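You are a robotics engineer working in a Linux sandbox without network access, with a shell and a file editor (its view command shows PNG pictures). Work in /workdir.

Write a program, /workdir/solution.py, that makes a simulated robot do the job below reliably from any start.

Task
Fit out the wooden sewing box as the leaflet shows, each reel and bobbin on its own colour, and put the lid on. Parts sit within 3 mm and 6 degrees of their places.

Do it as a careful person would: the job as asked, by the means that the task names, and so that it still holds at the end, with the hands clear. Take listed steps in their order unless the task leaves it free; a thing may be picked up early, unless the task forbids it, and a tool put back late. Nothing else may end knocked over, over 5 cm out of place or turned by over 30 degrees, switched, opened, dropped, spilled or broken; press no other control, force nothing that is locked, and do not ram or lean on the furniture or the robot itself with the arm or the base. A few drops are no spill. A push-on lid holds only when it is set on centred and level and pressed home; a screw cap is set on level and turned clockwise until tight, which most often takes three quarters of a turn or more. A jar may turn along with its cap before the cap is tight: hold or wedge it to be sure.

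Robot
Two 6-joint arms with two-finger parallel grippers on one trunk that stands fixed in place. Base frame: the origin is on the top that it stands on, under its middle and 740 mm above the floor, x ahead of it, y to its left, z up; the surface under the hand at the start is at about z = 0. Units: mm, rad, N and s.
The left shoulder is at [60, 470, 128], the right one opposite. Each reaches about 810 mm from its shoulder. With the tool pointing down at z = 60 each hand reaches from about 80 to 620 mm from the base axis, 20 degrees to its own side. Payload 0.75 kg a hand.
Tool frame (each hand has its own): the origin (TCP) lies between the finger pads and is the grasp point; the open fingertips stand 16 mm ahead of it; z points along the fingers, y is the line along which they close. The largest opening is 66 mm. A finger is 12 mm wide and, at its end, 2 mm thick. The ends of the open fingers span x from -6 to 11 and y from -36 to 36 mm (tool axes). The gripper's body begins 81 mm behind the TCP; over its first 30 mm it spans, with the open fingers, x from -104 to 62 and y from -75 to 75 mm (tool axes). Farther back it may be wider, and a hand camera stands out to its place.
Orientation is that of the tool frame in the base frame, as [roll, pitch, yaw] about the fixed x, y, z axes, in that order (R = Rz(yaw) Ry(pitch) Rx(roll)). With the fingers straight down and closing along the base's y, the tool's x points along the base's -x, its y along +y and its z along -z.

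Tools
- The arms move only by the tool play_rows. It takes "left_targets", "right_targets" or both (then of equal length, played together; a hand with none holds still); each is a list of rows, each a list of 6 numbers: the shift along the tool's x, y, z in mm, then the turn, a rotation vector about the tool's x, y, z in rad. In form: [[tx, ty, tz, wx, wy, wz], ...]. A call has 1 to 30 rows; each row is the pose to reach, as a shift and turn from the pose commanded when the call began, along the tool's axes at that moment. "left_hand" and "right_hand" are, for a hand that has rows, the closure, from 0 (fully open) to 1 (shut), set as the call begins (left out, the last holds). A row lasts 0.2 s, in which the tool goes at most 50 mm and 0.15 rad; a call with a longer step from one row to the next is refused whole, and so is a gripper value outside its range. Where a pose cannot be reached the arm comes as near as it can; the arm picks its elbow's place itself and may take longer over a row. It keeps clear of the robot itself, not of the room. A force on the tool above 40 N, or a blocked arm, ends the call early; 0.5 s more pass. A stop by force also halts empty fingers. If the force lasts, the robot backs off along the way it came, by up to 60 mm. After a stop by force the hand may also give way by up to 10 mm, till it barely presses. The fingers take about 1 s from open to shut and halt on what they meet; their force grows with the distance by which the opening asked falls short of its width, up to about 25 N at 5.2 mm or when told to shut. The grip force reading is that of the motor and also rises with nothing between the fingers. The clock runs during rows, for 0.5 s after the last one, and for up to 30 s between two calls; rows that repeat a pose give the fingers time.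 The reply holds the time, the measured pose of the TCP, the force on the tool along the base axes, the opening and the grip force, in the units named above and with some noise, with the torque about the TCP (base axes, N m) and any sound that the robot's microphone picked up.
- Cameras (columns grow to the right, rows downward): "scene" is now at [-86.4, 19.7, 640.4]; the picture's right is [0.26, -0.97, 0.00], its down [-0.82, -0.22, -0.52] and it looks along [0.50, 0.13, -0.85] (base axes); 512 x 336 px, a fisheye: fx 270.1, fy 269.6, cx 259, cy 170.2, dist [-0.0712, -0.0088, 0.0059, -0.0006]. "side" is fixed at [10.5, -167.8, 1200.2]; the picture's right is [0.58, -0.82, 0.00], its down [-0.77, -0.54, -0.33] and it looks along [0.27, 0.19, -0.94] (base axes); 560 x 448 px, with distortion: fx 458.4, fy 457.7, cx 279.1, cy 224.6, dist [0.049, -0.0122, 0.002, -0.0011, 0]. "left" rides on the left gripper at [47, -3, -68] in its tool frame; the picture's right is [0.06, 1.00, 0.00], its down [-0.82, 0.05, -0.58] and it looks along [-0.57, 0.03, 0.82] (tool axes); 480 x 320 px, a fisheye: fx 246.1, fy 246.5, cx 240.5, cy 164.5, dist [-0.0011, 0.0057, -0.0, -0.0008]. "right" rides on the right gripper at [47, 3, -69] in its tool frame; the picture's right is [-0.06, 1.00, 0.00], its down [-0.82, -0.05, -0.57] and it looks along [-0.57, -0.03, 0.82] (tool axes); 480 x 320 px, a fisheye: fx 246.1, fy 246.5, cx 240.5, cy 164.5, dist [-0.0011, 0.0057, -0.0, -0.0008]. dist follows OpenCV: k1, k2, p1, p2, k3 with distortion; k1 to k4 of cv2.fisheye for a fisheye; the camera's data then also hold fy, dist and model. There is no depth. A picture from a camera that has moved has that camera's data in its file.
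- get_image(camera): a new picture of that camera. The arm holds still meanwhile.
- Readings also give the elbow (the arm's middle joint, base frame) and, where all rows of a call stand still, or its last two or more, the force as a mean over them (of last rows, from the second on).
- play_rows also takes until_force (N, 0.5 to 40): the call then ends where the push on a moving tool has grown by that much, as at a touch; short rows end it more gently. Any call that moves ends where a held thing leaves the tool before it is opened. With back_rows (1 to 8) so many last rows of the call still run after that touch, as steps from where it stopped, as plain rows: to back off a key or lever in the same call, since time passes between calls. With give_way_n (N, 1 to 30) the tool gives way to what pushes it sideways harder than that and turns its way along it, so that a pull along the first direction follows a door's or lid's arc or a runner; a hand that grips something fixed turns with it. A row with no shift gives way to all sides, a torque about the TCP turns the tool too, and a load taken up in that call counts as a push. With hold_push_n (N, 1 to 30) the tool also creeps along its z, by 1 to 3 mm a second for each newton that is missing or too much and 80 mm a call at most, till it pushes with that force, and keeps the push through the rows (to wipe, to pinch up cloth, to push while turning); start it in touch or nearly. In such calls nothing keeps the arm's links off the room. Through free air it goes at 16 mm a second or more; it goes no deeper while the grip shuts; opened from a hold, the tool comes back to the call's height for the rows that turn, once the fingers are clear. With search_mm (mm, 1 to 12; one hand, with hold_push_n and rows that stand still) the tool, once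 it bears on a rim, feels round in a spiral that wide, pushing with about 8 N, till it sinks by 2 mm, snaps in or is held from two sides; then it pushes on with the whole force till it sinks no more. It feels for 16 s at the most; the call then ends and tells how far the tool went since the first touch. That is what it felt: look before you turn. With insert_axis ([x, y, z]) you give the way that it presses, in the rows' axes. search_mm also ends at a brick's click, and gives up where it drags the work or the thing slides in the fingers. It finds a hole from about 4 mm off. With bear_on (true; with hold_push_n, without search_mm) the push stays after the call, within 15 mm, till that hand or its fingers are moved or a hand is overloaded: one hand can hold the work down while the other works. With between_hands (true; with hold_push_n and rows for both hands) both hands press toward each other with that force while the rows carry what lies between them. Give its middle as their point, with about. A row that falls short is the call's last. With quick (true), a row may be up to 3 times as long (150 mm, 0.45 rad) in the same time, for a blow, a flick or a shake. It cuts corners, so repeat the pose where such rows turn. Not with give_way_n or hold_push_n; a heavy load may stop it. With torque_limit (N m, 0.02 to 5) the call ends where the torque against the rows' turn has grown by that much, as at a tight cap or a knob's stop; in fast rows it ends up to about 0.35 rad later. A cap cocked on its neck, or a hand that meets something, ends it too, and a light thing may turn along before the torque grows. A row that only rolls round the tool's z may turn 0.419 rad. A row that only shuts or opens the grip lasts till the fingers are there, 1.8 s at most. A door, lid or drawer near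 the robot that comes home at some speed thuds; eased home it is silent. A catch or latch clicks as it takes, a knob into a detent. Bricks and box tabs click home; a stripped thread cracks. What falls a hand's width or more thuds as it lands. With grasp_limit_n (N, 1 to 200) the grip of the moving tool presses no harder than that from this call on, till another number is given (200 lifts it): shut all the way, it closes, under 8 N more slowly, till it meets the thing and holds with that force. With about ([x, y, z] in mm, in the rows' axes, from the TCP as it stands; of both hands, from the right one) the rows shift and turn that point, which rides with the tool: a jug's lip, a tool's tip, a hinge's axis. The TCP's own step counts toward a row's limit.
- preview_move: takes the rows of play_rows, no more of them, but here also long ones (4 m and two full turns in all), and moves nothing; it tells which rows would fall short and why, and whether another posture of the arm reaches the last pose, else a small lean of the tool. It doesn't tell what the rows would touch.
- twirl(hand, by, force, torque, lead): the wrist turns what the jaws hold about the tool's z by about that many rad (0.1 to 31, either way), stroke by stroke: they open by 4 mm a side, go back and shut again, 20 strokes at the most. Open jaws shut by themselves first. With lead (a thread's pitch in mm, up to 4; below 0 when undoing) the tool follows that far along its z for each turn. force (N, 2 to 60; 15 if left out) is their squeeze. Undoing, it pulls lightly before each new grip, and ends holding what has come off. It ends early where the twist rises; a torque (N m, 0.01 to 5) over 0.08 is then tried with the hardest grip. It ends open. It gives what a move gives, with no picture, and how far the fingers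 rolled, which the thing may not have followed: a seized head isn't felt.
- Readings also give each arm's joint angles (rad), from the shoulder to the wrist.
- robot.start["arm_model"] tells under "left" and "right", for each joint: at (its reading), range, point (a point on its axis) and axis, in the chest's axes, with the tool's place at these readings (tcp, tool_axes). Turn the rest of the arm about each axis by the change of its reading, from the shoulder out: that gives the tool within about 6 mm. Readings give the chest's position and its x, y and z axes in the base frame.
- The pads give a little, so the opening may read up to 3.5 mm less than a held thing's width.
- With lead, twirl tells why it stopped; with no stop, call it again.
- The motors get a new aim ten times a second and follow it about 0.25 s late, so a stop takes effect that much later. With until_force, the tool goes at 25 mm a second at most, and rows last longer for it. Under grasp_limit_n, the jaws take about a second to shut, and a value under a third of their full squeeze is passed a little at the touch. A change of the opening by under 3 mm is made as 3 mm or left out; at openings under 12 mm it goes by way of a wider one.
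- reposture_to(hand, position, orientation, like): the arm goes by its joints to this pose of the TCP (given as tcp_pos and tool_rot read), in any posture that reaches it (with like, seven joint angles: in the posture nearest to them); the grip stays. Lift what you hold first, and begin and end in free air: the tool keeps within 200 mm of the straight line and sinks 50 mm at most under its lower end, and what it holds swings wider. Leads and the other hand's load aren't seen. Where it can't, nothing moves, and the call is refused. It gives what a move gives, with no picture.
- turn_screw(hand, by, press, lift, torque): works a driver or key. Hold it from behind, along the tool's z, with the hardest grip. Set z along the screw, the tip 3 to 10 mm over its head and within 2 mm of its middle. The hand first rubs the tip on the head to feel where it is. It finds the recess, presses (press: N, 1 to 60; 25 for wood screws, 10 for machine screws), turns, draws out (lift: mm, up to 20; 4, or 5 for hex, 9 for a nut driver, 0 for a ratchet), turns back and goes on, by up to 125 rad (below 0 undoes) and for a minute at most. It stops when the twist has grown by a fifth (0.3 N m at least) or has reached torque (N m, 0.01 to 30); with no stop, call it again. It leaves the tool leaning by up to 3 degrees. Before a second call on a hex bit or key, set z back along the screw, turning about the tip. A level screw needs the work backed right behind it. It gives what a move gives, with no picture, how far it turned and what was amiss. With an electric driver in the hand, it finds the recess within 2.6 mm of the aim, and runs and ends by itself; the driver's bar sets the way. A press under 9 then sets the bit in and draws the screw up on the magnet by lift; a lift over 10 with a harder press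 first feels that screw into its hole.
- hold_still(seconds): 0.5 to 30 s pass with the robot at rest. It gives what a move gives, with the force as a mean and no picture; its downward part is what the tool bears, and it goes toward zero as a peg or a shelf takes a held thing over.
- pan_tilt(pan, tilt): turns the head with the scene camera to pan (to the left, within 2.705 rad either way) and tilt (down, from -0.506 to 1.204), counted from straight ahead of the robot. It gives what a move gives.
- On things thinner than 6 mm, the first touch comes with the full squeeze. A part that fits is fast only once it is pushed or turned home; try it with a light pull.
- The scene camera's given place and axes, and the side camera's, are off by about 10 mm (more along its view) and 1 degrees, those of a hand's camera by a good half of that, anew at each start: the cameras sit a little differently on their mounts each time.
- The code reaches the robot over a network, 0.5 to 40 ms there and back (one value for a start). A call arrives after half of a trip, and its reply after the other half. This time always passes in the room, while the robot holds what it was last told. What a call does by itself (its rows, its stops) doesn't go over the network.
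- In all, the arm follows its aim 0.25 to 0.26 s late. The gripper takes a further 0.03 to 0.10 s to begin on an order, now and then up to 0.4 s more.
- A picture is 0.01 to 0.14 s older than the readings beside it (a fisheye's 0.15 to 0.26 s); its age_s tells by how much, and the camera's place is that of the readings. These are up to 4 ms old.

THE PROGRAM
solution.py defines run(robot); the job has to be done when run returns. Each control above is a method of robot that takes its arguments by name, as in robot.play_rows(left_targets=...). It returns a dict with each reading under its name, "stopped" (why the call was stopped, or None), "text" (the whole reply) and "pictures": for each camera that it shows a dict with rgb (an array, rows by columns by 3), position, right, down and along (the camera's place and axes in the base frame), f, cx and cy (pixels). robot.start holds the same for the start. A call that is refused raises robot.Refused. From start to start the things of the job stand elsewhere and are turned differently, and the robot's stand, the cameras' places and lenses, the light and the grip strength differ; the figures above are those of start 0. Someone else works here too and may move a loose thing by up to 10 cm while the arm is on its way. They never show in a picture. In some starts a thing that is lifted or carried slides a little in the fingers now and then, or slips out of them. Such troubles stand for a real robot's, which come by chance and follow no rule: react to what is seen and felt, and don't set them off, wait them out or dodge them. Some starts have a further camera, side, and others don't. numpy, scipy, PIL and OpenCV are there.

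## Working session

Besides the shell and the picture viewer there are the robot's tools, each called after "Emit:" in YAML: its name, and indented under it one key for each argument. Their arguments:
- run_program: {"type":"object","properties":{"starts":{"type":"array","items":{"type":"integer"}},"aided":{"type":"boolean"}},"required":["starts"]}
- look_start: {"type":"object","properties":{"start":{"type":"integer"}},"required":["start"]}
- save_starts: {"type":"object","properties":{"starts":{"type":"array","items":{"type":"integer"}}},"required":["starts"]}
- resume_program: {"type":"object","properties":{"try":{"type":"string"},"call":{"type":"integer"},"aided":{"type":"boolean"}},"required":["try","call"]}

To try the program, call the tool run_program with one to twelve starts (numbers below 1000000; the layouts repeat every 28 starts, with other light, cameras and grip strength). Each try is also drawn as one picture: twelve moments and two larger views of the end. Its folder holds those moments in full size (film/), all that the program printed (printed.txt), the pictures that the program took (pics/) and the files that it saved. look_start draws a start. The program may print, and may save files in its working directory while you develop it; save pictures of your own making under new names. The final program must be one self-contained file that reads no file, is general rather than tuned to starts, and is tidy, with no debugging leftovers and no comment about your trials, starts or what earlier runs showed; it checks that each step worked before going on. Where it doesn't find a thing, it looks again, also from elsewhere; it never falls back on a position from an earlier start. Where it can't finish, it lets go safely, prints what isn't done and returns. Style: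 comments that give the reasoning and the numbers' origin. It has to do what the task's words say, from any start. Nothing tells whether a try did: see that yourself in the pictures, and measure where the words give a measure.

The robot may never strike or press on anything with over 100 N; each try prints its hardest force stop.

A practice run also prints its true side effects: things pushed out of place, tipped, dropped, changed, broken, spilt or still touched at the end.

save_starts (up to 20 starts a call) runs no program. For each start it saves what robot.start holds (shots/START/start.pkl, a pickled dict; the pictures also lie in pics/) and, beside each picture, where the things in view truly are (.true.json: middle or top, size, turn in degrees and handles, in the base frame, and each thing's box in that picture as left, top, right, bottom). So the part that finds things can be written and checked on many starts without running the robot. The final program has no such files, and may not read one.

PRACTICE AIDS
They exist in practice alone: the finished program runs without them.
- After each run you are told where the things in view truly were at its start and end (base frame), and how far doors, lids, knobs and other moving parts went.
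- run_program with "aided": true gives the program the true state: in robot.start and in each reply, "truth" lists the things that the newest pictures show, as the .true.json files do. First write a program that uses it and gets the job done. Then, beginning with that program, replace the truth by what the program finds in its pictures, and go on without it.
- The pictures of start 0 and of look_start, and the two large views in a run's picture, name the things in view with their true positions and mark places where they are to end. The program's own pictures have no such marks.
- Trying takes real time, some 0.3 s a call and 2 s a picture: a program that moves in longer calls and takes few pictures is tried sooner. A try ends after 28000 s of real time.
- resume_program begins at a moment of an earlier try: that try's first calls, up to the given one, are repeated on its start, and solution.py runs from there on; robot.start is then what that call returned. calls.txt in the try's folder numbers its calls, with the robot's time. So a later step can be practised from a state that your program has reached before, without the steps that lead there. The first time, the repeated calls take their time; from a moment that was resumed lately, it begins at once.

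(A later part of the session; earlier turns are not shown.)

```bash
cd /workdir; cat src/i_plan.py src/j_worker.py
```

```text
# ----------------------------------------------------------------------------------------------
# Choosing a grasp
# ----------------------------------------------------------------------------------------------
# The point between the pads that takes a part: the blades' middle, 7.5 mm from their tips.
PAD = np.array([3.0, 0.0, 9.0])
# A carried part's underside passes 12 mm over the box's rim.
CARRY_LEVEL = RIM + 12
TILTS = np.array([0, 8, -8, 16, -16, 24, -24, 32, -32, 40, -40, 46, -46, 52]) * DEG


def opening_to_take(part):
    return min(part.width + 15, FULL_OPENING)


def opening_to_leave(part):
    return part.width + 4


def above(T, thing_T):
    """The tool's pose T, raised till the part that it holds at thing_T can be carried."""
    return T + np.outer([0, 0, 1, 0], [0, 0, 0, 1]) * max(CARRY_LEVEL - thing_T[2, 3], 25)


def grasps(part, holds=None, tilts=TILTS, shallow=False):
    """Poses of the tool on a part [grasp, alike, 4, 4] and their costs.

    Poses that are alike differ by a turn of the part that makes no difference to it.
    A shallow grasp, 4 mm nearer to the tips, keeps them off the table under a lying part."""
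    if part.round:
        spins = [np.arange(24) * np.pi / 12]
    else:
        spins = [(a, a + np.pi) for a in (np.arange(12) * np.pi / 12 if part is LID else (0,))]
    poses, costs = [], []
    for rank, (x, z) in enumerate(holds or part.holds):
        for tilt in tilts:
            R = pointing(0, tilt)
            G = pose((x, 0, z) - R @ (PAD + 4 * UP * shallow), R)
            poses += [[flat_pose(0, 0, 0, a) @ G for a in alike] for alike in spins]
            # The camera measures a held part best from a little to the side.
            costs += [12 * (tilt - 3 * DEG) ** 2 * (2 if tilt < 0 else 1) + (abs(x) / 15 if x else rank)] * len(spins)
    return np.array(poses), np.array(costs)


def squared(part, T):
    """A round part's pose, spun so that its y axis is level: pads that close along y are level then."""
    if not part.round or lean(T) < 0.05:
        return T
    y = unit(np.cross(UP, T[:3, 2]))
    return pose(T[:3, 3], np.stack([np.cross(y, T[:3, 2]), y, T[:3, 2]], 1))


def pose_costs(room, side, tools, thing, thing_T, opening, more=(), least=0.5, stretch=0):
    """What speaks against each of many tool poses at a part; infinite where the arm can't work so.

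    stretch weighs against a straight elbow, with which the tool jumps about by 2.5 mm from aim to aim."""
    T = tools.reshape(-1, 4, 4)
    lifted = above(T, thing_T)
    q, q_lifted = room.rig.joints(side, T), room.rig.joints(side, lifted)
    spare = np.minimum(slack(side, q), slack(side, q_lifted))
    for refused_side, refused in room.refused:
        alike = (norm(T[:, :3, 3] - refused[:3, 3], axis=1) < 20) & (norm(T[:, :3, :3] - refused[:3, :3], axis=(1, 2)) < 0.4)
        spare[alike & (side == refused_side)] = -1
    cost, ok = np.full(len(T), np.inf), np.flatnonzero(spare > 0.02)
    if len(ok):
        d = room.hand_distances(side, T[ok], q[ok], hand_balls(opening), [thing], more)
        # As a folded arm lifts, its elbow swings back toward the wall; that gets 5 mm more.
        links = link_balls(side, lifted[ok], q_lifted[ok])
        d = np.hstack([d] + [clearances(wall.shape, wall.T, *links) - 5 for wall in room.walls.values()])
        cost[ok] = (np.maximum(7 - d, 0) ** 2).sum(1) / 5 + np.maximum(20 - d, 0).sum(1) / 100
        cost[ok] += 150 * np.maximum(0.2 - spare[ok], 0) ** 2 + 0.05 * q[ok, 5] ** 2
        cost[ok] += stretch * np.maximum(1.25 - q[ok, 2], 0) ** 2 + 20 * np.minimum(q[ok, 1] + 0.35, 0) ** 2
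        cost[ok[d.min(1) < least]] = np.inf
    return cost.reshape(tools.shape[:-2])


def leave_costs(room, side, tools, thing, goal, onto, least=0.5):
    """What speaks against each of many tool poses for leaving a thing at goal."""
    part = thing.shape
    if onto != "seat":
        return pose_costs(room, side, tools, thing, goal, opening_to_leave(part), least=least)
    stretch = 12 if part.round else 25 if part is LID else 50
    return pose_costs(room, side, tools, thing, goal, opening_to_leave(part), least=least, stretch=stretch) \
        + 40 * lean(goal) + 2 * (goal[2, 3] - thing.seat[2, 3] - part.leaves[0][2, 3])


class Plan:
    """Take a thing with the tool at take (in the thing's axes), and bring it to goal with the tool at leave.

    There it is fitted in its "seat", set on the "table", or passed to the other "hand"."""

    def __init__(self, cost, side, take, leave, goal, onto):
        self.cost, self.side, self.take, self.leave, self.goal, self.onto = cost, side, take, leave, goal, onto


def plans(room, thing, start, goals, onto, sides=("left", "right"), more=(), **kinds):
    """The ways to bring a thing from start to one of the goals in one grasp, the best first."""
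    part, found, lying = thing.shape, [], lean(start) > 1
    G, base = grasps(part, shallow=lying and part.width < 25, **kinds)
    flip = pose((0, 0, part.height), rot((np.pi, 0, 0)))
    for side in sides:
        for turn in (np.eye(4), flip) if part.flips and lying else (np.eye(4),):
            take = pose_costs(room, side, start @ turn @ G, thing, start, opening_to_take(part), more)
            ok = np.flatnonzero(np.isfinite(take.min(1)))
            for goal in goals if len(ok) else ():
                leave = leave_costs(room, side, goal @ G[ok], thing, goal, onto) + base[ok, None] / (1 if onto == "seat" else 4)
                for i, row in zip(ok, leave):
                    k = take[i].argmin()
                    found += [Plan(take[i, k] + row[j], side, turn @ G[i, k], G[i, j], goal, onto)
                              for j in np.argsort(row)[:2] if np.isfinite(row[j])]
    return sorted(found, key=lambda p: p.cost)


def seat_goals(room, thing):
    return [room.rig.box() @ thing.seat @ leave for leave in thing.shape.leaves]


def cheapest(options):
    return options[0].cost if options else np.inf


def free_spots(room, thing, sides, count):
    """Places on the table with room for the hand round them, which these arms reach at their ease."""
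    spots = np.array([(x, y, 30.0) for x in range(140, 480, 20) for y in range(-320, 500, 20)])
    room_left = room.distances(spots[:, None], np.array([40.0]), [thing])[:, 1:].min(1)
    cost = np.where(room_left > thing.shape.width / 2 - 10, (30 - room_left) / 10, np.inf)
    for side in sides:
        cost += np.maximum(np.abs(norm((spots - SHOULDER[side])[:, :2], axis=1) - 390) - 70, 0) / 25
    chosen = []
    while len(chosen) < count and np.isfinite(cost.min()):
        chosen.append(spots[cost.argmin(), :2])
        cost[norm(spots[:, :2] - chosen[-1], axis=1) < 55] = np.inf
    return chosen


def by_table(room, thing, start, side, count=6):
    """The best first move for standing a round part on the table, from where this arm can seat it."""
    best, seat = None, seat_goals(room, thing)
    goals = [flat_pose(*p) for p in free_spots(room, thing, {side, "left" if start[1, 3] > 0 else "right"}, count)]
    firsts = plans(room, thing, start, goals, "table")
    for goal in goals:
        first = next((p for p in firsts if p.goal is goal), None)
        if first and (best is None or first.cost < best.cost):
            first.cost += cheapest(plans(room, thing, goal, seat, "seat", [side])) + 6
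            best = first if best is None or first.cost < best.cost else best
    return [best] if best and np.isfinite(best.cost) else []


def by_turning(room, thing, start):
    """The best move for laying a lying part down where, and pointing so that, it can be stood up."""
    part, side = thing.shape, "left" if start[1, 3] > -30 else "right"
    spots, goals = free_spots(room, thing, [side], 3), []
    for p in spots:
        for yaw in np.arange(8) * np.pi / 4:
            goal = flat_pose(*p, part.width / 2, yaw) @ pose((-part.height / 2, 0, 0), rot((0, np.pi / 2, 0)))
            goals.append((cheapest(plans(room, thing, goal, [flat_pose(*p)], "table", [side], tilts=TILTS[-5:])), goal))
    goals = [goal for cost, goal in sorted(goals, key=lambda g: g[0])[:6] if np.isfinite(cost)]
    return plans(room, thing, start, goals, "table", holds=[(0, part.height / 2)], tilts=np.r_[np.pi / 2 + TILTS, -np.pi / 2 + TILTS])


def by_hand(room, thing, start, side):
    """The best first move for passing a divider in the air to the arm on this side."""
    part, giver, best = thing.shape, "left" if side == "right" else "right", None
    goals = [flat_pose(x, 0, CARRY_LEVEL + 20, np.pi / 2) for x in (260, 330, 400)]
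    ends = [(k * (part.half_length - 22), part.holds[0][1]) for k in (-1, 1)]
    firsts = plans(room, thing, start, goals, "hand", [giver], holds=ends)
    # The giver has to lean well away toward its own side, to leave room for the taker.
    for first in sorted(firsts, key=lambda p: p.cost - 0.2 * abs(apply(p.goal @ p.leave, (0, 0, -100))[1]))[:14]:
        T = first.goal @ first.leave
        figure = arm_figure(giver, T, room.rig.joints(giver, T), opening_to_leave(part))
        first.cost += cheapest(plans(room, thing, first.goal, seat_goals(room, thing), "seat", [side], [figure]))
        best = first if best is None or first.cost < best.cost else best
    return [best] if best and np.isfinite(best.cost) else []


def next_move(room, thing):
    """The best next move that brings a thing toward its seat, or None."""
    part, start, seats = thing.shape, squared(thing.shape, thing.T), seat_goals(room, thing)
    options = plans(room, thing, start, seats, "seat")[:1] if lean(start) < (0.1 if part.round else 1) else []
    G, base = grasps(part)
    ease = {side: min((leave_costs(room, side, seat @ G, thing, seat, "seat").min(1) + base).min() for seat in seats)
            for side in SHOULDER}
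    for side in sorted(ease, key=ease.get):
        # A second grasp is a risk of its own: it pays only if it eases the seating by much.
        if ease[side] + 10 < cheapest(options) and part is not LID:
            options += by_table(room, thing, start, side) if part.round else by_hand(room, thing, start, side)
            options.sort(key=lambda p: p.cost)
    if not options and part.round:
        options = by_turning(room, thing, start) if lean(start) > 1 else plans(room, thing, start, seats, "seat")
    return options[0] if options else None


# ----------------------------------------------------------------------------------------------
# Moving the hands about and measuring with their cameras
# ----------------------------------------------------------------------------------------------
PARK = {"left": pose((320, 420, 240), pointing()), "right": pose((320, -420, 240), pointing())}


def camera_pose(target, azimuth, slant, distance):
    """The tool's pose for a look at target: toward azimuth, slant off the vertical, from that far.

    The camera looks 35 degrees off the fingers; the target comes 12 degrees off its axis, clear of them."""
    R = pointing(azimuth, slant - 23 * DEG)
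    ray = np.array([np.cos(azimuth) * np.sin(slant), np.sin(azimuth) * np.sin(slant), -np.cos(slant)])
    return pose(target - ray * distance - R @ (47, 0, -68.5), R)


def bearing(side, point):
    return np.arctan2(point[1] - SHOULDER[side][1], point[0] - SHOULDER[side][0])


def spacing_for(shape):
    return 1.3 if getattr(shape, "round", False) else 2.5


def in_axes(R, info):
    """An information matrix for a thing's own axes R, along the room's axes."""
    R = np.kron(np.eye(2), R[:3, :3])
    return R @ info @ R.T


def between_pads(hold):
    """A divider's pose in the tool's axes, put square to the flat pads and midway between them."""
    x, y = unit(hold[:3, 0] * (1, 0, 1)), np.array([0, np.sign(hold[1, 1]), 0])
    return pose(hold[:3, 3] * (1, 0, 1), np.stack([x, y, np.cross(x, y)], 1))


class Worker:
    def __init__(self, robot):
        self.robot, self.rig = robot, Rig()
        self.room = Room(self.rig)
        self.arms = {side: Arm(robot, self.rig, side) for side in SHOULDER}
        self.arms["left"].mate, self.arms["right"].mate = self.arms["right"], self.arms["left"]

    def figure(self, arm):
        return arm_figure(arm.side, arm.tool, arm.q, arm.width)

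    def clearance(self, arm, T, q):
        """The least distance of the arm and its load from anything, for each pose T with joints q."""
        balls = hand_balls(arm.width)
        if arm.held:
            load = outline_balls(arm.held.shape)
            balls = np.vstack([balls, np.c_[apply(arm.hold, load[:, :3]), load[:, 3]]])
        # The other arm gets 17 mm more: its errors add to this one's, and its figure is rough.
        shape, place = self.figure(arm.mate)
        shape.solids = np.array(shape.solids) + (0, 0, 0, 0, 0, 17, 17)
        return self.room.hand_distances(arm.side, T, q, balls, [arm.held], [(shape, place)]).min(1)

    def arch(self, arm, start, end, margin, count):
        """A way between two sets of joint angles, arched as high as it takes to keep a margin; or None."""
        s = np.linspace(0, 1, 41)[:, None]
        low, high = np.minimum(RANGE[arm.side][0], start), np.maximum(RANGE[arm.side][1], start)
        arches = [(0, 0), (0, 0.12), (0.12, 0.12), (0, 0.35), (0.06, 0), (0.25, -0.15), (0.25, 0.3), (0.5, -0.35), (0.55, 0)]
        for steep, (shoulder, elbow) in itertools.product((1.5, 6), arches[:count]):
            arch = np.minimum(1, steep * np.sin(np.pi * s)) * (0, -shoulder, -elbow, 0, shoulder + elbow, 0)
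            path = np.clip(start + s * (end - start) + arch, low, high)
            tools = np.array([self.rig.tool(arm.side, q) for q in path])
            d = self.clearance(arm, tools, path)
            gone = np.r_[0, np.cumsum(norm(np.diff(tools[:, :3, 3], axis=0), axis=1))]
            # Where the way begins or ends closer than the margin, it only has to gain room from there.
            ramp = np.minimum(d[0] + gone / 10, d[-1] + (gone[-1] - gone) / 10) - 1
            if (d > np.minimum(margin, ramp)).all() and (count == len(arches) or d[-1] > margin):
                return path
        return None

    def route(self, arm, T):
        """The joints' way to T, or None. If need be the arm swings round in an upright posture, clear of the wall."""
        start, end = arm.q, self.rig.joints(arm.side, T)
        if not np.isfinite(end).all():
            return None
        half, inward = (start + end) / 2, -0.5 * np.sign(SHOULDER[arm.side][1])
        detours = [[]] + [[np.array([waist, shoulder, elbow, 0, np.pi - shoulder - elbow, roll]) for waist, roll in stops]
                          for shoulder, elbow in ((-0.05, 1.55), (0.15, 1.25), (-0.25, 1.6), (0.1, 1.75))
                          for stops in ([half[[0, 5]]], [start[[0, 5]], end[[0, 5]]], [(inward, start[5]), (inward, end[5])])]
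        # 8 mm to spare; or else 3, or as much as the arm has now.
        for margin in (8, min(3, self.clearance(arm, arm.tool[None], start[None])[0] - 1)):
            for stops in detours:
                path = start[None]
                for stop in [*stops, end]:
                    leg = self.arch(arm, path[-1], stop, margin, 9 if stop is end else 4)
                    if leg is None:
                        break
                    path = np.vstack([path, leg[1:]])
                else:
                    return path
        return None

    def travel(self, arm, T, rest=3, **options):
        path = self.route(arm, T)
        if path is None:
            raise Trouble("there is no clear way for the " + arm.side + " arm")
        arm.tweak = np.eye(4)
        arm.follow(path, 42, rest, **options)
        self.carry(arm)

    def carry(self, arm):
        if arm.held:
            arm.held.T = arm.tool @ arm.hold

    def rise(self, arm, rest=0):
        """Lift the hand straight up, till it and its load are over the box's rim."""
        lowest = apply(arm.tool, PAD)[2] - 9
        if arm.held:
            lowest = min(lowest, apply(arm.tool @ arm.hold, outline_balls(arm.held.shape)[:, :3])[:, 2].min())
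        lift = CARRY_LEVEL - lowest
        while lift > 3 and slack(arm.side, arm.joints(raised(arm.tool, lift))) < -0.02:
            lift -= 3
        if lift > 3:
            arm.line(raised(arm.tool, lift), 25, rest)
        self.carry(arm)

    def park(self, arm):
        if norm(arm.tool[:3, 3] - PARK[arm.side][:3, 3]) > 40:
            self.rise(arm)
            self.travel(arm, PARK[arm.side], 0)

    def go_and_look(self, arm, poses, slide=0):
        """A picture from the first of these tool poses that the arm can get to, or None."""
        self.rise(arm)
        poses = np.array(poses)
        q = self.rig.joints(arm.side, poses)
        ok = np.flatnonzero(slack(arm.side, q) > 0.04)
        for i in ok[self.clearance(arm, poses[ok], q[ok]) > 18][:4] if len(ok) else ():
            try:
                self.travel(arm, poses[i], **arm.opened(FULL_OPENING))
                return self.look(arm, slide)
            except Trouble:
                continue
        return None

    def look(self, arm, slide=0):
        """A picture, placed by the box if enough of that is in it."""
        view = arm.look()
        self.carry(arm)
        view.others = [self.figure(arm.mate)]
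        view.box_fit = see_box(self.rig, arm, view, self.room.scene([self.room.box]) + view.others, slide)
        return view

    def fit(self, thing, views, guess, prior, reaches, begin=None):
        """Fit a thing to pictures. Seen from the side, a held one has to do without a known backdrop."""
        others, shape = self.room.scene([thing]), thing.shape
        return Fit(lambda T: [visible_edges(v, shape, T, others + v.others, spacing_for(shape), v.from_the_side)
                              for v in views], guess, prior, reaches, begin)

    def swung(self, thing, view, tool, guess):
        """The guess for a held thing, after the swing and slide between the pads that suits a side view best."""
        others, pad, span = self.room.scene([thing]) + view.others, tool @ pose(PAD), np.linspace(-1, 1, 81)
        for swings, along, up in ((24 * span, [0], 9 * span[::5]), (1.2 * span[::10], [0], 3 * span[::10]), ([0], 15 * span, [0])):
            edges = visible_edges(view, thing.shape, guess, others, 3 if len(up) > 1 else 1.5, True)
            if len(along) > 1:
                # Only the ends and the notches tell of a slide along the thing.
                across = np.abs(edges.D[:, 0]) < 0.5
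                edges = Edges(view, edges.P[across], edges.D[across], edges.change[across])
            if len(edges) > 20:
                slips = np.array(list(itertools.product(swings, along, up)))
                poses = np.array([shifted(pad @ pose(R=rot((0, a * DEG, 0))) @ inv(pad) @ guess, guess[:3, :3] @ (x, 0, z))
                                  for a, x, z in slips])
                moves = view.project(np.einsum("nij,ej->nei", poses[:, :3, :3], edges.P) + poses[:, None, :3, 3])
                score = edges.suits(guess, 70, moves - edges.where(guess)[0]) - np.abs(slips) @ (0.002, 0.006, 0.006)
                guess = poses[score.argmax()]
        return guess

    def slid(self, thing, view, guess, reach):
        """The guess, slid across the picture by up to reach mm to where the thing's edges suit best."""
        edges = visible_edges(view, thing.shape, guess, self.room.scene([thing]) + view.others, spacing_for(thing.shape))
        pixels = min(reach * view.f / norm(guess[:3, 3] - view.T[:3, 3]), 30)
        return edges.slid(guess, round(pixels)) if len(edges) > 10 else guess

    def refit(self, thing, views, spread):
        """Measure a thing at rest anew, within some spread (mm) of where it was.

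        Returns whether it is there; None if the pictures don't tell."""
        tipped = 0.05 < lean(thing.T) < 1.4
        turn = (0.08, 0.08, 0.05) if tipped else (0.012, 0.012, 0.05) if lean(thing.T) < 1 else (0.04, 0.04, 0.15)
        prior = information((spread, spread, 2), turn)
        fits = [self.fit(thing, views, thing.T, prior, (4, 3, 2), begin)
                for begin in (thing.T, self.slid(thing, views[-1], thing.T, 1.5 * spread))]
        fit = max(fits, key=lambda f: f.share)
        note("refit", thing.name, fit.count, fit.share, gap(fit.T, thing.T)[:3])
        if fit.count < 15 or fit.share < 0.35:
            return False if fit.count > 40 and fit.share < 0.15 else None
        thing.T = fit.T
        return True

    def measure_load(self, arm, helper=None, fresh=False):
        """Look at what the hand holds. Returns the pictures; the helper's shows a long thing from the side."""
        thing, part, eyes = arm.held, arm.held.shape, [arm, helper] if helper else [arm]
        if not arm.holds(part):
            raise Trouble("the " + thing.name + " has slipped from the fingers")
        views = [self.look(eye) for eye in eyes]
        for eye, view in zip(eyes, views):
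            anchor(self.rig, eye, view)
            view.from_the_side = eye is helper
        tool = views[0].T @ inv(self.rig.mount(arm.side))
        guess = tool @ (between_pads(arm.first_hold) if part.flat and arm.width < 10 else arm.first_hold)
        # The pads fix the thing along their y; along x and z, and about y, it can slip.
        close = information((1.5, 0.6, 1.5), (0.02, 0.02, 0.01)) if fresh else information((0.4, 0.3, 0.4), 0.006)
        loose = in_axes(tool, information((4, 0.6, 4), (0.03, 0.12, 0.01)))
        if helper:
            guess = self.swung(thing, views[1], tool, guess)
            close = information((1.5, 0.4, 1.5), (0.006, 0.02, 0.006))
        fit = kept = moved = self.fit(thing, views, guess, in_axes(tool, close), (4, 3, 2))
        # Chance may suit a few edges better elsewhere, so it takes a clear gain to believe in a slip.
        if kept.share < 0.62 and not helper:
            begins = [guess, self.slid(thing, views[0], guess, 8), raised(guess, -5)]
            begins += [tool @ pose(PAD, rot((0, a, 0))) @ pose(-PAD) @ arm.first_hold
                       for a in np.outer((1, 2, 3, 4.5, 6), (-0.06, 0.06)).ravel() if kept.share < 0.5]
            moved = max((self.fit(thing, views, guess, loose, (8, 5, 3, 2), T) for T in begins), key=lambda f: f.share)
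            if moved.share > max(kept.share + 0.2, 0.55):
                fit = moved
        note("load", kept.count, kept.share, moved.share, gap(inv(tool) @ fit.T, arm.first_hold) * (1, 1, 1, 57, 57, 57), "w", arm.width)
        if fit.share > 0.25:
            arm.hold = inv(tool) @ fit.T
            if fresh or helper or fit is not kept:
                arm.first_hold = arm.hold
        self.carry(arm)
        return views
```

```bash
cd /workdir; cat src/l_job.py
```

```text
# ----------------------------------------------------------------------------------------------
# The job
# ----------------------------------------------------------------------------------------------
class Job(Finder):
    def approach(self, arm, thing, plan, more=()):
        """Bring the open hand over a thing and look again. Returns whether the plan still suits."""
        part, start = thing.shape, squared(thing.shape, thing.T)
        target = start @ plan.take
        try:
            self.rise(arm)
            self.travel(arm, above(target, start), **arm.opened(opening_to_take(part)))
            if not arm.reaches(target):
                raise Trouble("the hand would come too near to the robot")
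        except Trouble as trouble:
            note("refused", trouble)
            self.room.refused.append((arm.side, target))
            return False
        view = self.look(arm)
        thing.T = start
        if not more:
            self.notice(view, [thing] if part.round else ())
        # The rack's turn may have been settled only now, which swaps a divider's ends.
        if norm(gap(thing.T, start)[3:]) > 0.3:
            return False
        if not self.refit(thing, [view], 7):
            if not more:
                thing.lose()
                self.notice(view)
            return False
        before, now = (pose_costs(self.room, arm.side, T @ plan.take, thing, T, opening_to_take(part), more)
                       for T in (start, thing.T))
        return np.isfinite(now) and now < before + 6

    def grasp(self, arm, thing, plan):
        """Go down round the thing, shut the fingers, and check that they hold it."""
        part = thing.shape
        arm.come_down(raised(thing.T @ plan.take, 6))
        if self.refit(thing, [self.look(arm)], 2) is False:
            if not arm.mate.held:
                thing.lose()
            raise Trouble("the " + thing.name + " has been moved")
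        target = thing.T @ plan.take
        arm.creep(np.eye(4), target, 1.2)
        off = gap(arm.tool, target)[:3]
        arm.grip(0)
        note("grasp", off, arm.width)
        if not arm.holds(part):
            self.let_go(arm, opening_to_take(part))
            thing.score = 0.0
            raise Trouble("the fingers missed the " + thing.name)
        # The pads centre the thing. From here on its axes are those in which it will be left.
        hold = inv(arm.tool) @ thing.T
        hold[1, 3] -= (hold @ plan.take)[1, 3]
        arm.held, arm.plan, thing.handled = thing, plan, True
        arm.hold = arm.first_hold = hold @ plan.take @ inv(plan.leave)

    def choose(self, thing):
        """The best next move for a thing, of those whose poses the robot allows."""
        for _ in range(25):
            plan = next_move(self.room, thing)
            if plan is None:
                break
            poses = squared(thing.shape, thing.T) @ plan.take, plan.goal @ plan.leave
            refused = [(plan.side, T) for T in poses if not self.arms[plan.side].reaches(T, False)]
            if not refused:
                return plan
            note("preview refused", plan.cost)
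            self.room.refused += refused
        self.room.refused.clear()
        raise Trouble("no hand can get at the " + thing.name)

    def take(self, thing):
        """Find a thing and pick it up. Returns the arm that holds it, or None if that needs another go."""
        part = thing.shape
        for _ in range(3):
            if thing.T is None:
                self.seek(thing)
            if thing.T is not None and part.round and (part.shiny or lean(thing.T) > 0.06 or thing.score < part.clear):
                self.study(thing)
            if thing.T is not None:
                break
        else:
            raise Trouble("the " + thing.name + " is not to be found")
        plan = self.choose(thing)
        note("==", thing.name, plan.side, plan.onto, plan.cost, thing.T[:3, 3], lean(thing.T))
        arm = self.arms[plan.side]
        self.park(arm.mate)
        if not self.approach(arm, thing, plan):
            return None
        self.grasp(arm, thing, plan)
        self.rise(arm, 3)
        self.measure_load(arm, fresh=True)
        return arm

    def let_go(self, arm, opening, seated=False):
        self.carry(arm)
        arm.grip(opening)
        if arm.held:
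            arm.held.seated, arm.held = seated, None
        self.rise(arm, 3)

    def post_helper(self, arm):
        """Bring the other hand's camera to where it sees the held thing from the side, and the box with it."""
        helper, part, seat = arm.mate, arm.held.shape, self.rig.box() @ arm.held.seat
        toward, lens = bearing(helper.side, seat[:3, 3]), self.lens[helper.side]
        options = np.array(list(itertools.product(toward + np.arange(-6, 7) * 0.25, np.array([50, 60, 68]) * DEG,
                                                  (230, 270, 320), (70, 95, 120))))
        poses = np.array([camera_pose(np.r_[seat[:2, 3], z], *option) for *option, z in options])
        outline = outline_balls(part)[:, :3]
        P = np.vstack([apply(raised(seat, part.gate + 11), outline), apply(raised(seat, 15), outline)])
        shown = np.array([lens.sees(lens.pixels(apply(inv(T @ self.rig.mount(helper.side)), P))).mean() for T in poses])
        azimuth, slant, distance, _ = options.T
        cost = 3 * np.cos(azimuth - heading(seat)) ** 2 + abs(azimuth - toward) / 2 + distance / 100 - 2 * slant - 8 * shown
        poses = poses[np.argsort(cost)]
        for _ in range(3):
            view = self.go_and_look(helper, poses)
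            note("helper", view and view.box_fit and view.box_fit.share)
            if view is None or view.box_fit:
                break
            poses = poses[norm(poses[:, :3, 3] - helper.tool[:3, 3], axis=1) > 50]
        return helper if view and view.box_fit else None

    def respin(self, arm, goals, onto):
        """Choose among goals for the held thing as it now sits in the fingers, and a turn about its axis.

        Returns the goal's index; the thing's axes are turned to suit."""
        thing, part = arm.held, arm.held.shape
        spins = np.array([flat_pose(0, 0, 0, a) for a in np.arange(0, 6.28, np.pi / 12 if part.round else np.pi)])
        cost = np.array([leave_costs(self.room, arm.side, goal @ spins @ inv(arm.hold), thing, goal, onto, -1.5) for goal in goals])
        note("spin", cost[0, 0], cost.min(1))
        cost[:, 0] -= 3
        if not np.isfinite(cost.min()):
            raise Trouble("there is no room for the hand as it holds the " + thing.name)
        i, k = np.unravel_index(cost.argmin(), cost.shape)
        arm.hold, arm.first_hold = arm.hold @ inv(spins[k]), arm.first_hold @ inv(spins[k])
        return i

    def arrive(self, arm):
        """Carry the held thing to above its seat, and make sure that the box is still there.

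        Returns the arm that watches, if any, and where the thing is to be let go."""
        thing = arm.held
        for attempt in range(3):
            self.rise(arm)
            self.park(arm.mate)
            goals = seat_goals(self.room, thing)
            choice = self.respin(arm, goals, "seat")
            self.travel(arm, above(goals[choice] @ inv(arm.hold), goals[choice]))
            view = self.measure_load(arm)[0]
            helper = None if thing.shape.round else self.post_helper(arm)
            fits = [v.box_fit for v in (self.measure_load(arm, helper) if helper else [view]) if v.box_fit]
            note("arrive", [(f.count, round(f.share, 2)) for f in fits])
            if any(fit.share > 0.66 - 0.1 * attempt for fit in fits):
                return helper, thing.shape.leaves[choice]
            self.find_box_again()
        raise Trouble("the box is not where it should be")

    def height(self, arm):
        """How far the highest corner of the held thing's underside is above its seat."""
        self.carry(arm)
        off, part = inv(self.rig.box() @ arm.held.seat) @ arm.held.T, arm.held.shape
        note("off", off[:3, 3], rotvec(off) / DEG, arm.force)
        return off[2, 3] + (0 if part.round else np.abs(off[2, :2]) @ part.solids[0][3:5])

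    def press_home(self, arm, helper, at):
        """Lower a divider that is in its slots, or the lid, till it bears on its seat. Returns whether it does."""
        height = self.height(arm)
        for sway in (0, 0.6, 1.2, 1.8):
            # Halfway down, the notches of two dividers meet: that takes short strides again.
            if height > 30 and not sway:
                arm.creep(arm.hold, at(27), 3)
            if height < 15 or arm.creep(arm.hold, at(min(height, 22) - 7), 1, sway):
                arm.creep(arm.hold, at(-3), 2.5 - sway, sway)
            self.measure_load(arm, helper)
            height = self.height(arm)
            if height < 2:
                return True
            if height > arm.held.shape.free:
                break
            arm.line(at(height + 3) @ inv(arm.hold), 8, 1)
        return False

    def insert(self, arm):
        """Fit the held thing in its seat and let go."""
        thing, part = arm.held, arm.held.shape
        helper, leave = self.arrive(arm)

        def at(height):
            return self.rig.box() @ thing.seat @ pose(UP * height, leave[:3, :3])

        # A long thing tips in the fingers if one end is caught, so it is tried less far past its gate.
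        end, bite = leave[2, 3], 9 if part.round else 5
        for attempt in range(6 if part.round else 10):
            arm.come_down(at(max(part.gate, end) + (8 if part.round else 11)) @ inv(arm.hold))
            self.measure_load(arm, helper)
            self.height(arm)
            arm.creep(arm.hold, at(max(part.gate - bite, end)), 1, min(0.4 * attempt, 1.5))
            if not part.round:
                self.measure_load(arm, helper)
            if self.height(arm) > part.free:
                continue
            if part.flat:
                arm.creep(arm.hold, at(part.gate - 13), 2)
                self.measure_load(arm, helper)
                if self.height(arm) > part.free - 3:
                    continue
            if part.round and end < part.gate - bite:
                arm.creep(arm.hold, at(end), 3)
            if part.round or self.press_home(arm, helper, at):
                note("attempts", attempt + 1)
                return self.let_go(arm, opening_to_leave(part), True)
        raise Trouble("the " + thing.name + " would not go in")

    def set_down(self, arm, goal):
        """Stand or lay the held thing on the table; going 3 mm too low makes sure that it is down."""
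        thing = arm.held
        if lean(goal) < 0.1:
            self.respin(arm, [goal], "table")
        self.travel(arm, above(goal @ inv(arm.hold), goal))
        self.measure_load(arm)
        if not arm.reaches(goal @ inv(arm.hold)):
            raise Trouble("the hand would come too near to the robot")
        arm.come_down(raised(goal, 12) @ inv(arm.hold))
        arm.creep(arm.hold, raised(goal, -3), 2)
        self.let_go(arm, min(thing.shape.width + 12, FULL_OPENING))
        thing.T, thing.score = goal, 0.7
        self.notice(self.look(arm))

    def hand_over(self, giver, goal):
        """Pass the held thing to the other hand."""
        thing, taker = giver.held, giver.mate
        self.park(taker)
        self.travel(giver, goal @ inv(giver.hold))
        self.measure_load(giver)
        more = [self.figure(giver)]
        options = plans(self.room, thing, thing.T, seat_goals(self.room, thing), "seat", [taker.side], more)
        if not options or not self.approach(taker, thing, options[0], more):
            raise Trouble("the other hand can't take the " + thing.name)
        self.grasp(taker, thing, options[0])
        giver.grip(opening_to_take(thing.shape))
        giver.held = None
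        giver.line(giver.tool @ pose((0, 0, -50)), 20)
        self.park(giver)
        self.measure_load(taker, fresh=True)

    def deliver(self, arm):
        """Bring the held thing where the arm's plan wants it."""
        thing, plan = arm.held, arm.plan
        if plan.onto == "table":
            return self.set_down(arm, plan.goal)
        if plan.onto == "hand":
            self.hand_over(arm, plan.goal)
            return self.deliver(arm.mate)
        self.insert(arm)
        self.inspect(thing, [self.look(arm)])

    def sits(self, thing, view):
        """Whether a view shows a thing in its seat, well within the task's 3 mm and 6 degrees; None if it can't tell."""
        part, seat = thing.shape, self.rig.box() @ thing.seat
        scene = self.room.scene([thing]) + view.others
        if view.box_seen is None or self.in_view(view, part, seat, scene) < 0.2:
            return None
        view.T = self.rig.box() @ inv(view.box_seen)
        prior = information(3, 0.08 if part.round else 0.02)
        fit = max((self.fit(thing, [view], seat, prior, reaches, raised(seat, dz)) for dz, reaches in ((0, (3, 2)), (4, (5, 3, 2)))),
                  key=lambda f: f.share)
        off = inv(seat) @ fit.T
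        shift = norm(apply(off, UP * part.height / 2) - UP * part.height / 2)
        note("sits", thing.name, fit.count, fit.share, shift, lean(off) / DEG)
        if fit.count < 20:
            return None
        return fit.share > 0.45 and shift < 2.4 and lean(off) < (4.5 if part.round else 1.2) * DEG

    def inspect(self, thing, views):
        """Make sure that a thing sits, with more pictures if these don't show it. One that doesn't is loose again."""
        seat, against = self.rig.box() @ thing.seat, 0
        for view in itertools.chain(views, self.close_views(apply(seat, UP * thing.shape.height), 200 + thing.shape.half_length / 2, 30)):
            verdict = self.sits(thing, view)
            against += verdict is False
            if verdict or against > 3:
                break
        if not verdict and against:
            thing.seated, thing.T, thing.score = False, seat, 0.0

    def put_aside(self, arm):
        """Change the arm's plan: the held thing goes onto the table, to be taken anew."""
        thing, part = arm.held, arm.held.shape
        for place in free_spots(self.room, thing, [arm.side], 8):
            goals = [flat_pose(*place, 0, yaw) for yaw in np.arange(12) * np.pi / 6]
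            cost = pose_costs(self.room, arm.side, np.array(goals) @ inv(arm.hold), thing, goals[0], part.width + 12)
            if np.isfinite(cost.min()):
                arm.plan = Plan(0, arm.side, None, None, goals[cost.argmin()], "table")
                return

    def recover(self):
        """After trouble, lift the hands clear and see what they still hold."""
        for arm in self.arms.values():
            try:
                arm.play([arm.aim])
                if arm.held and not arm.holds(arm.held.shape):
                    self.carry(arm)
                    arm.held.lose()
                    arm.held = None
                self.rise(arm)
                if arm.held:
                    self.measure_load(arm)
                    self.rise(arm)
            except Trouble:
                continue

    def holder(self):
        return next((arm for arm in self.arms.values() if arm.held), None)

    def fit_in(self, thing):
        """Take a thing to its seat, by way of the table or the other hand if need be. Returns whether it sits."""
        troubles = 0
        for _ in range(20):
            if thing.seated or troubles > (7 if self.holder() else 4):
                break
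            try:
                arm = self.holder() or self.take(thing)
                if arm:
                    self.deliver(arm)
            except Trouble as trouble:
                note("TROUBLE", trouble)
                print(trouble)
                troubles += 1
                self.recover()
                if self.holder() and (troubles > 3 or thing.shape.round and troubles % 2 == 0):
                    self.put_aside(self.holder())
        if self.holder():
            raise Trouble("the " + thing.name + " can't be put down")
        return thing.seated

    def fit_all(self, things):
        """Fit these things in their order and look them over; what doesn't sit then gets a second go."""
        for _ in range(2):
            for thing in things:
                TAG[0] = thing.name
                if not self.fit_in(thing) and not thing.shape.round:
                    return False
            TAG[0] = "review"
            views = list(itertools.islice(self.close_views(apply(self.rig.box(), UP * 30), 250, 20), 2))
            for thing in [t for t in things if t.seated]:
                self.inspect(thing, views)
            if all(thing.seated for thing in things):
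                return True
        return False

    def work(self):
        *parts, lid = self.room.kit
        self.get_ready()
        self.sweep(np.ones(len(TABLE_POINTS), np.float32), lambda: all(t.score > t.shape.clear for t in parts[3:]))
        if self.fit_all(parts[:3]) and self.fit_all(parts):
            self.fit_all([lid])


def run(robot):
    job = Job(robot)
    try:
        job.work()
    except Trouble as trouble:
        print(trouble)
    for arm in job.arms.values():
        try:
            job.park(arm)
        except Trouble as trouble:
            print(trouble)
    left = [thing.name for thing in job.room.kit if not thing.seated]
    print("Not done: " + ", ".join(left) if left else "The box is fitted out and its lid is on.")
```

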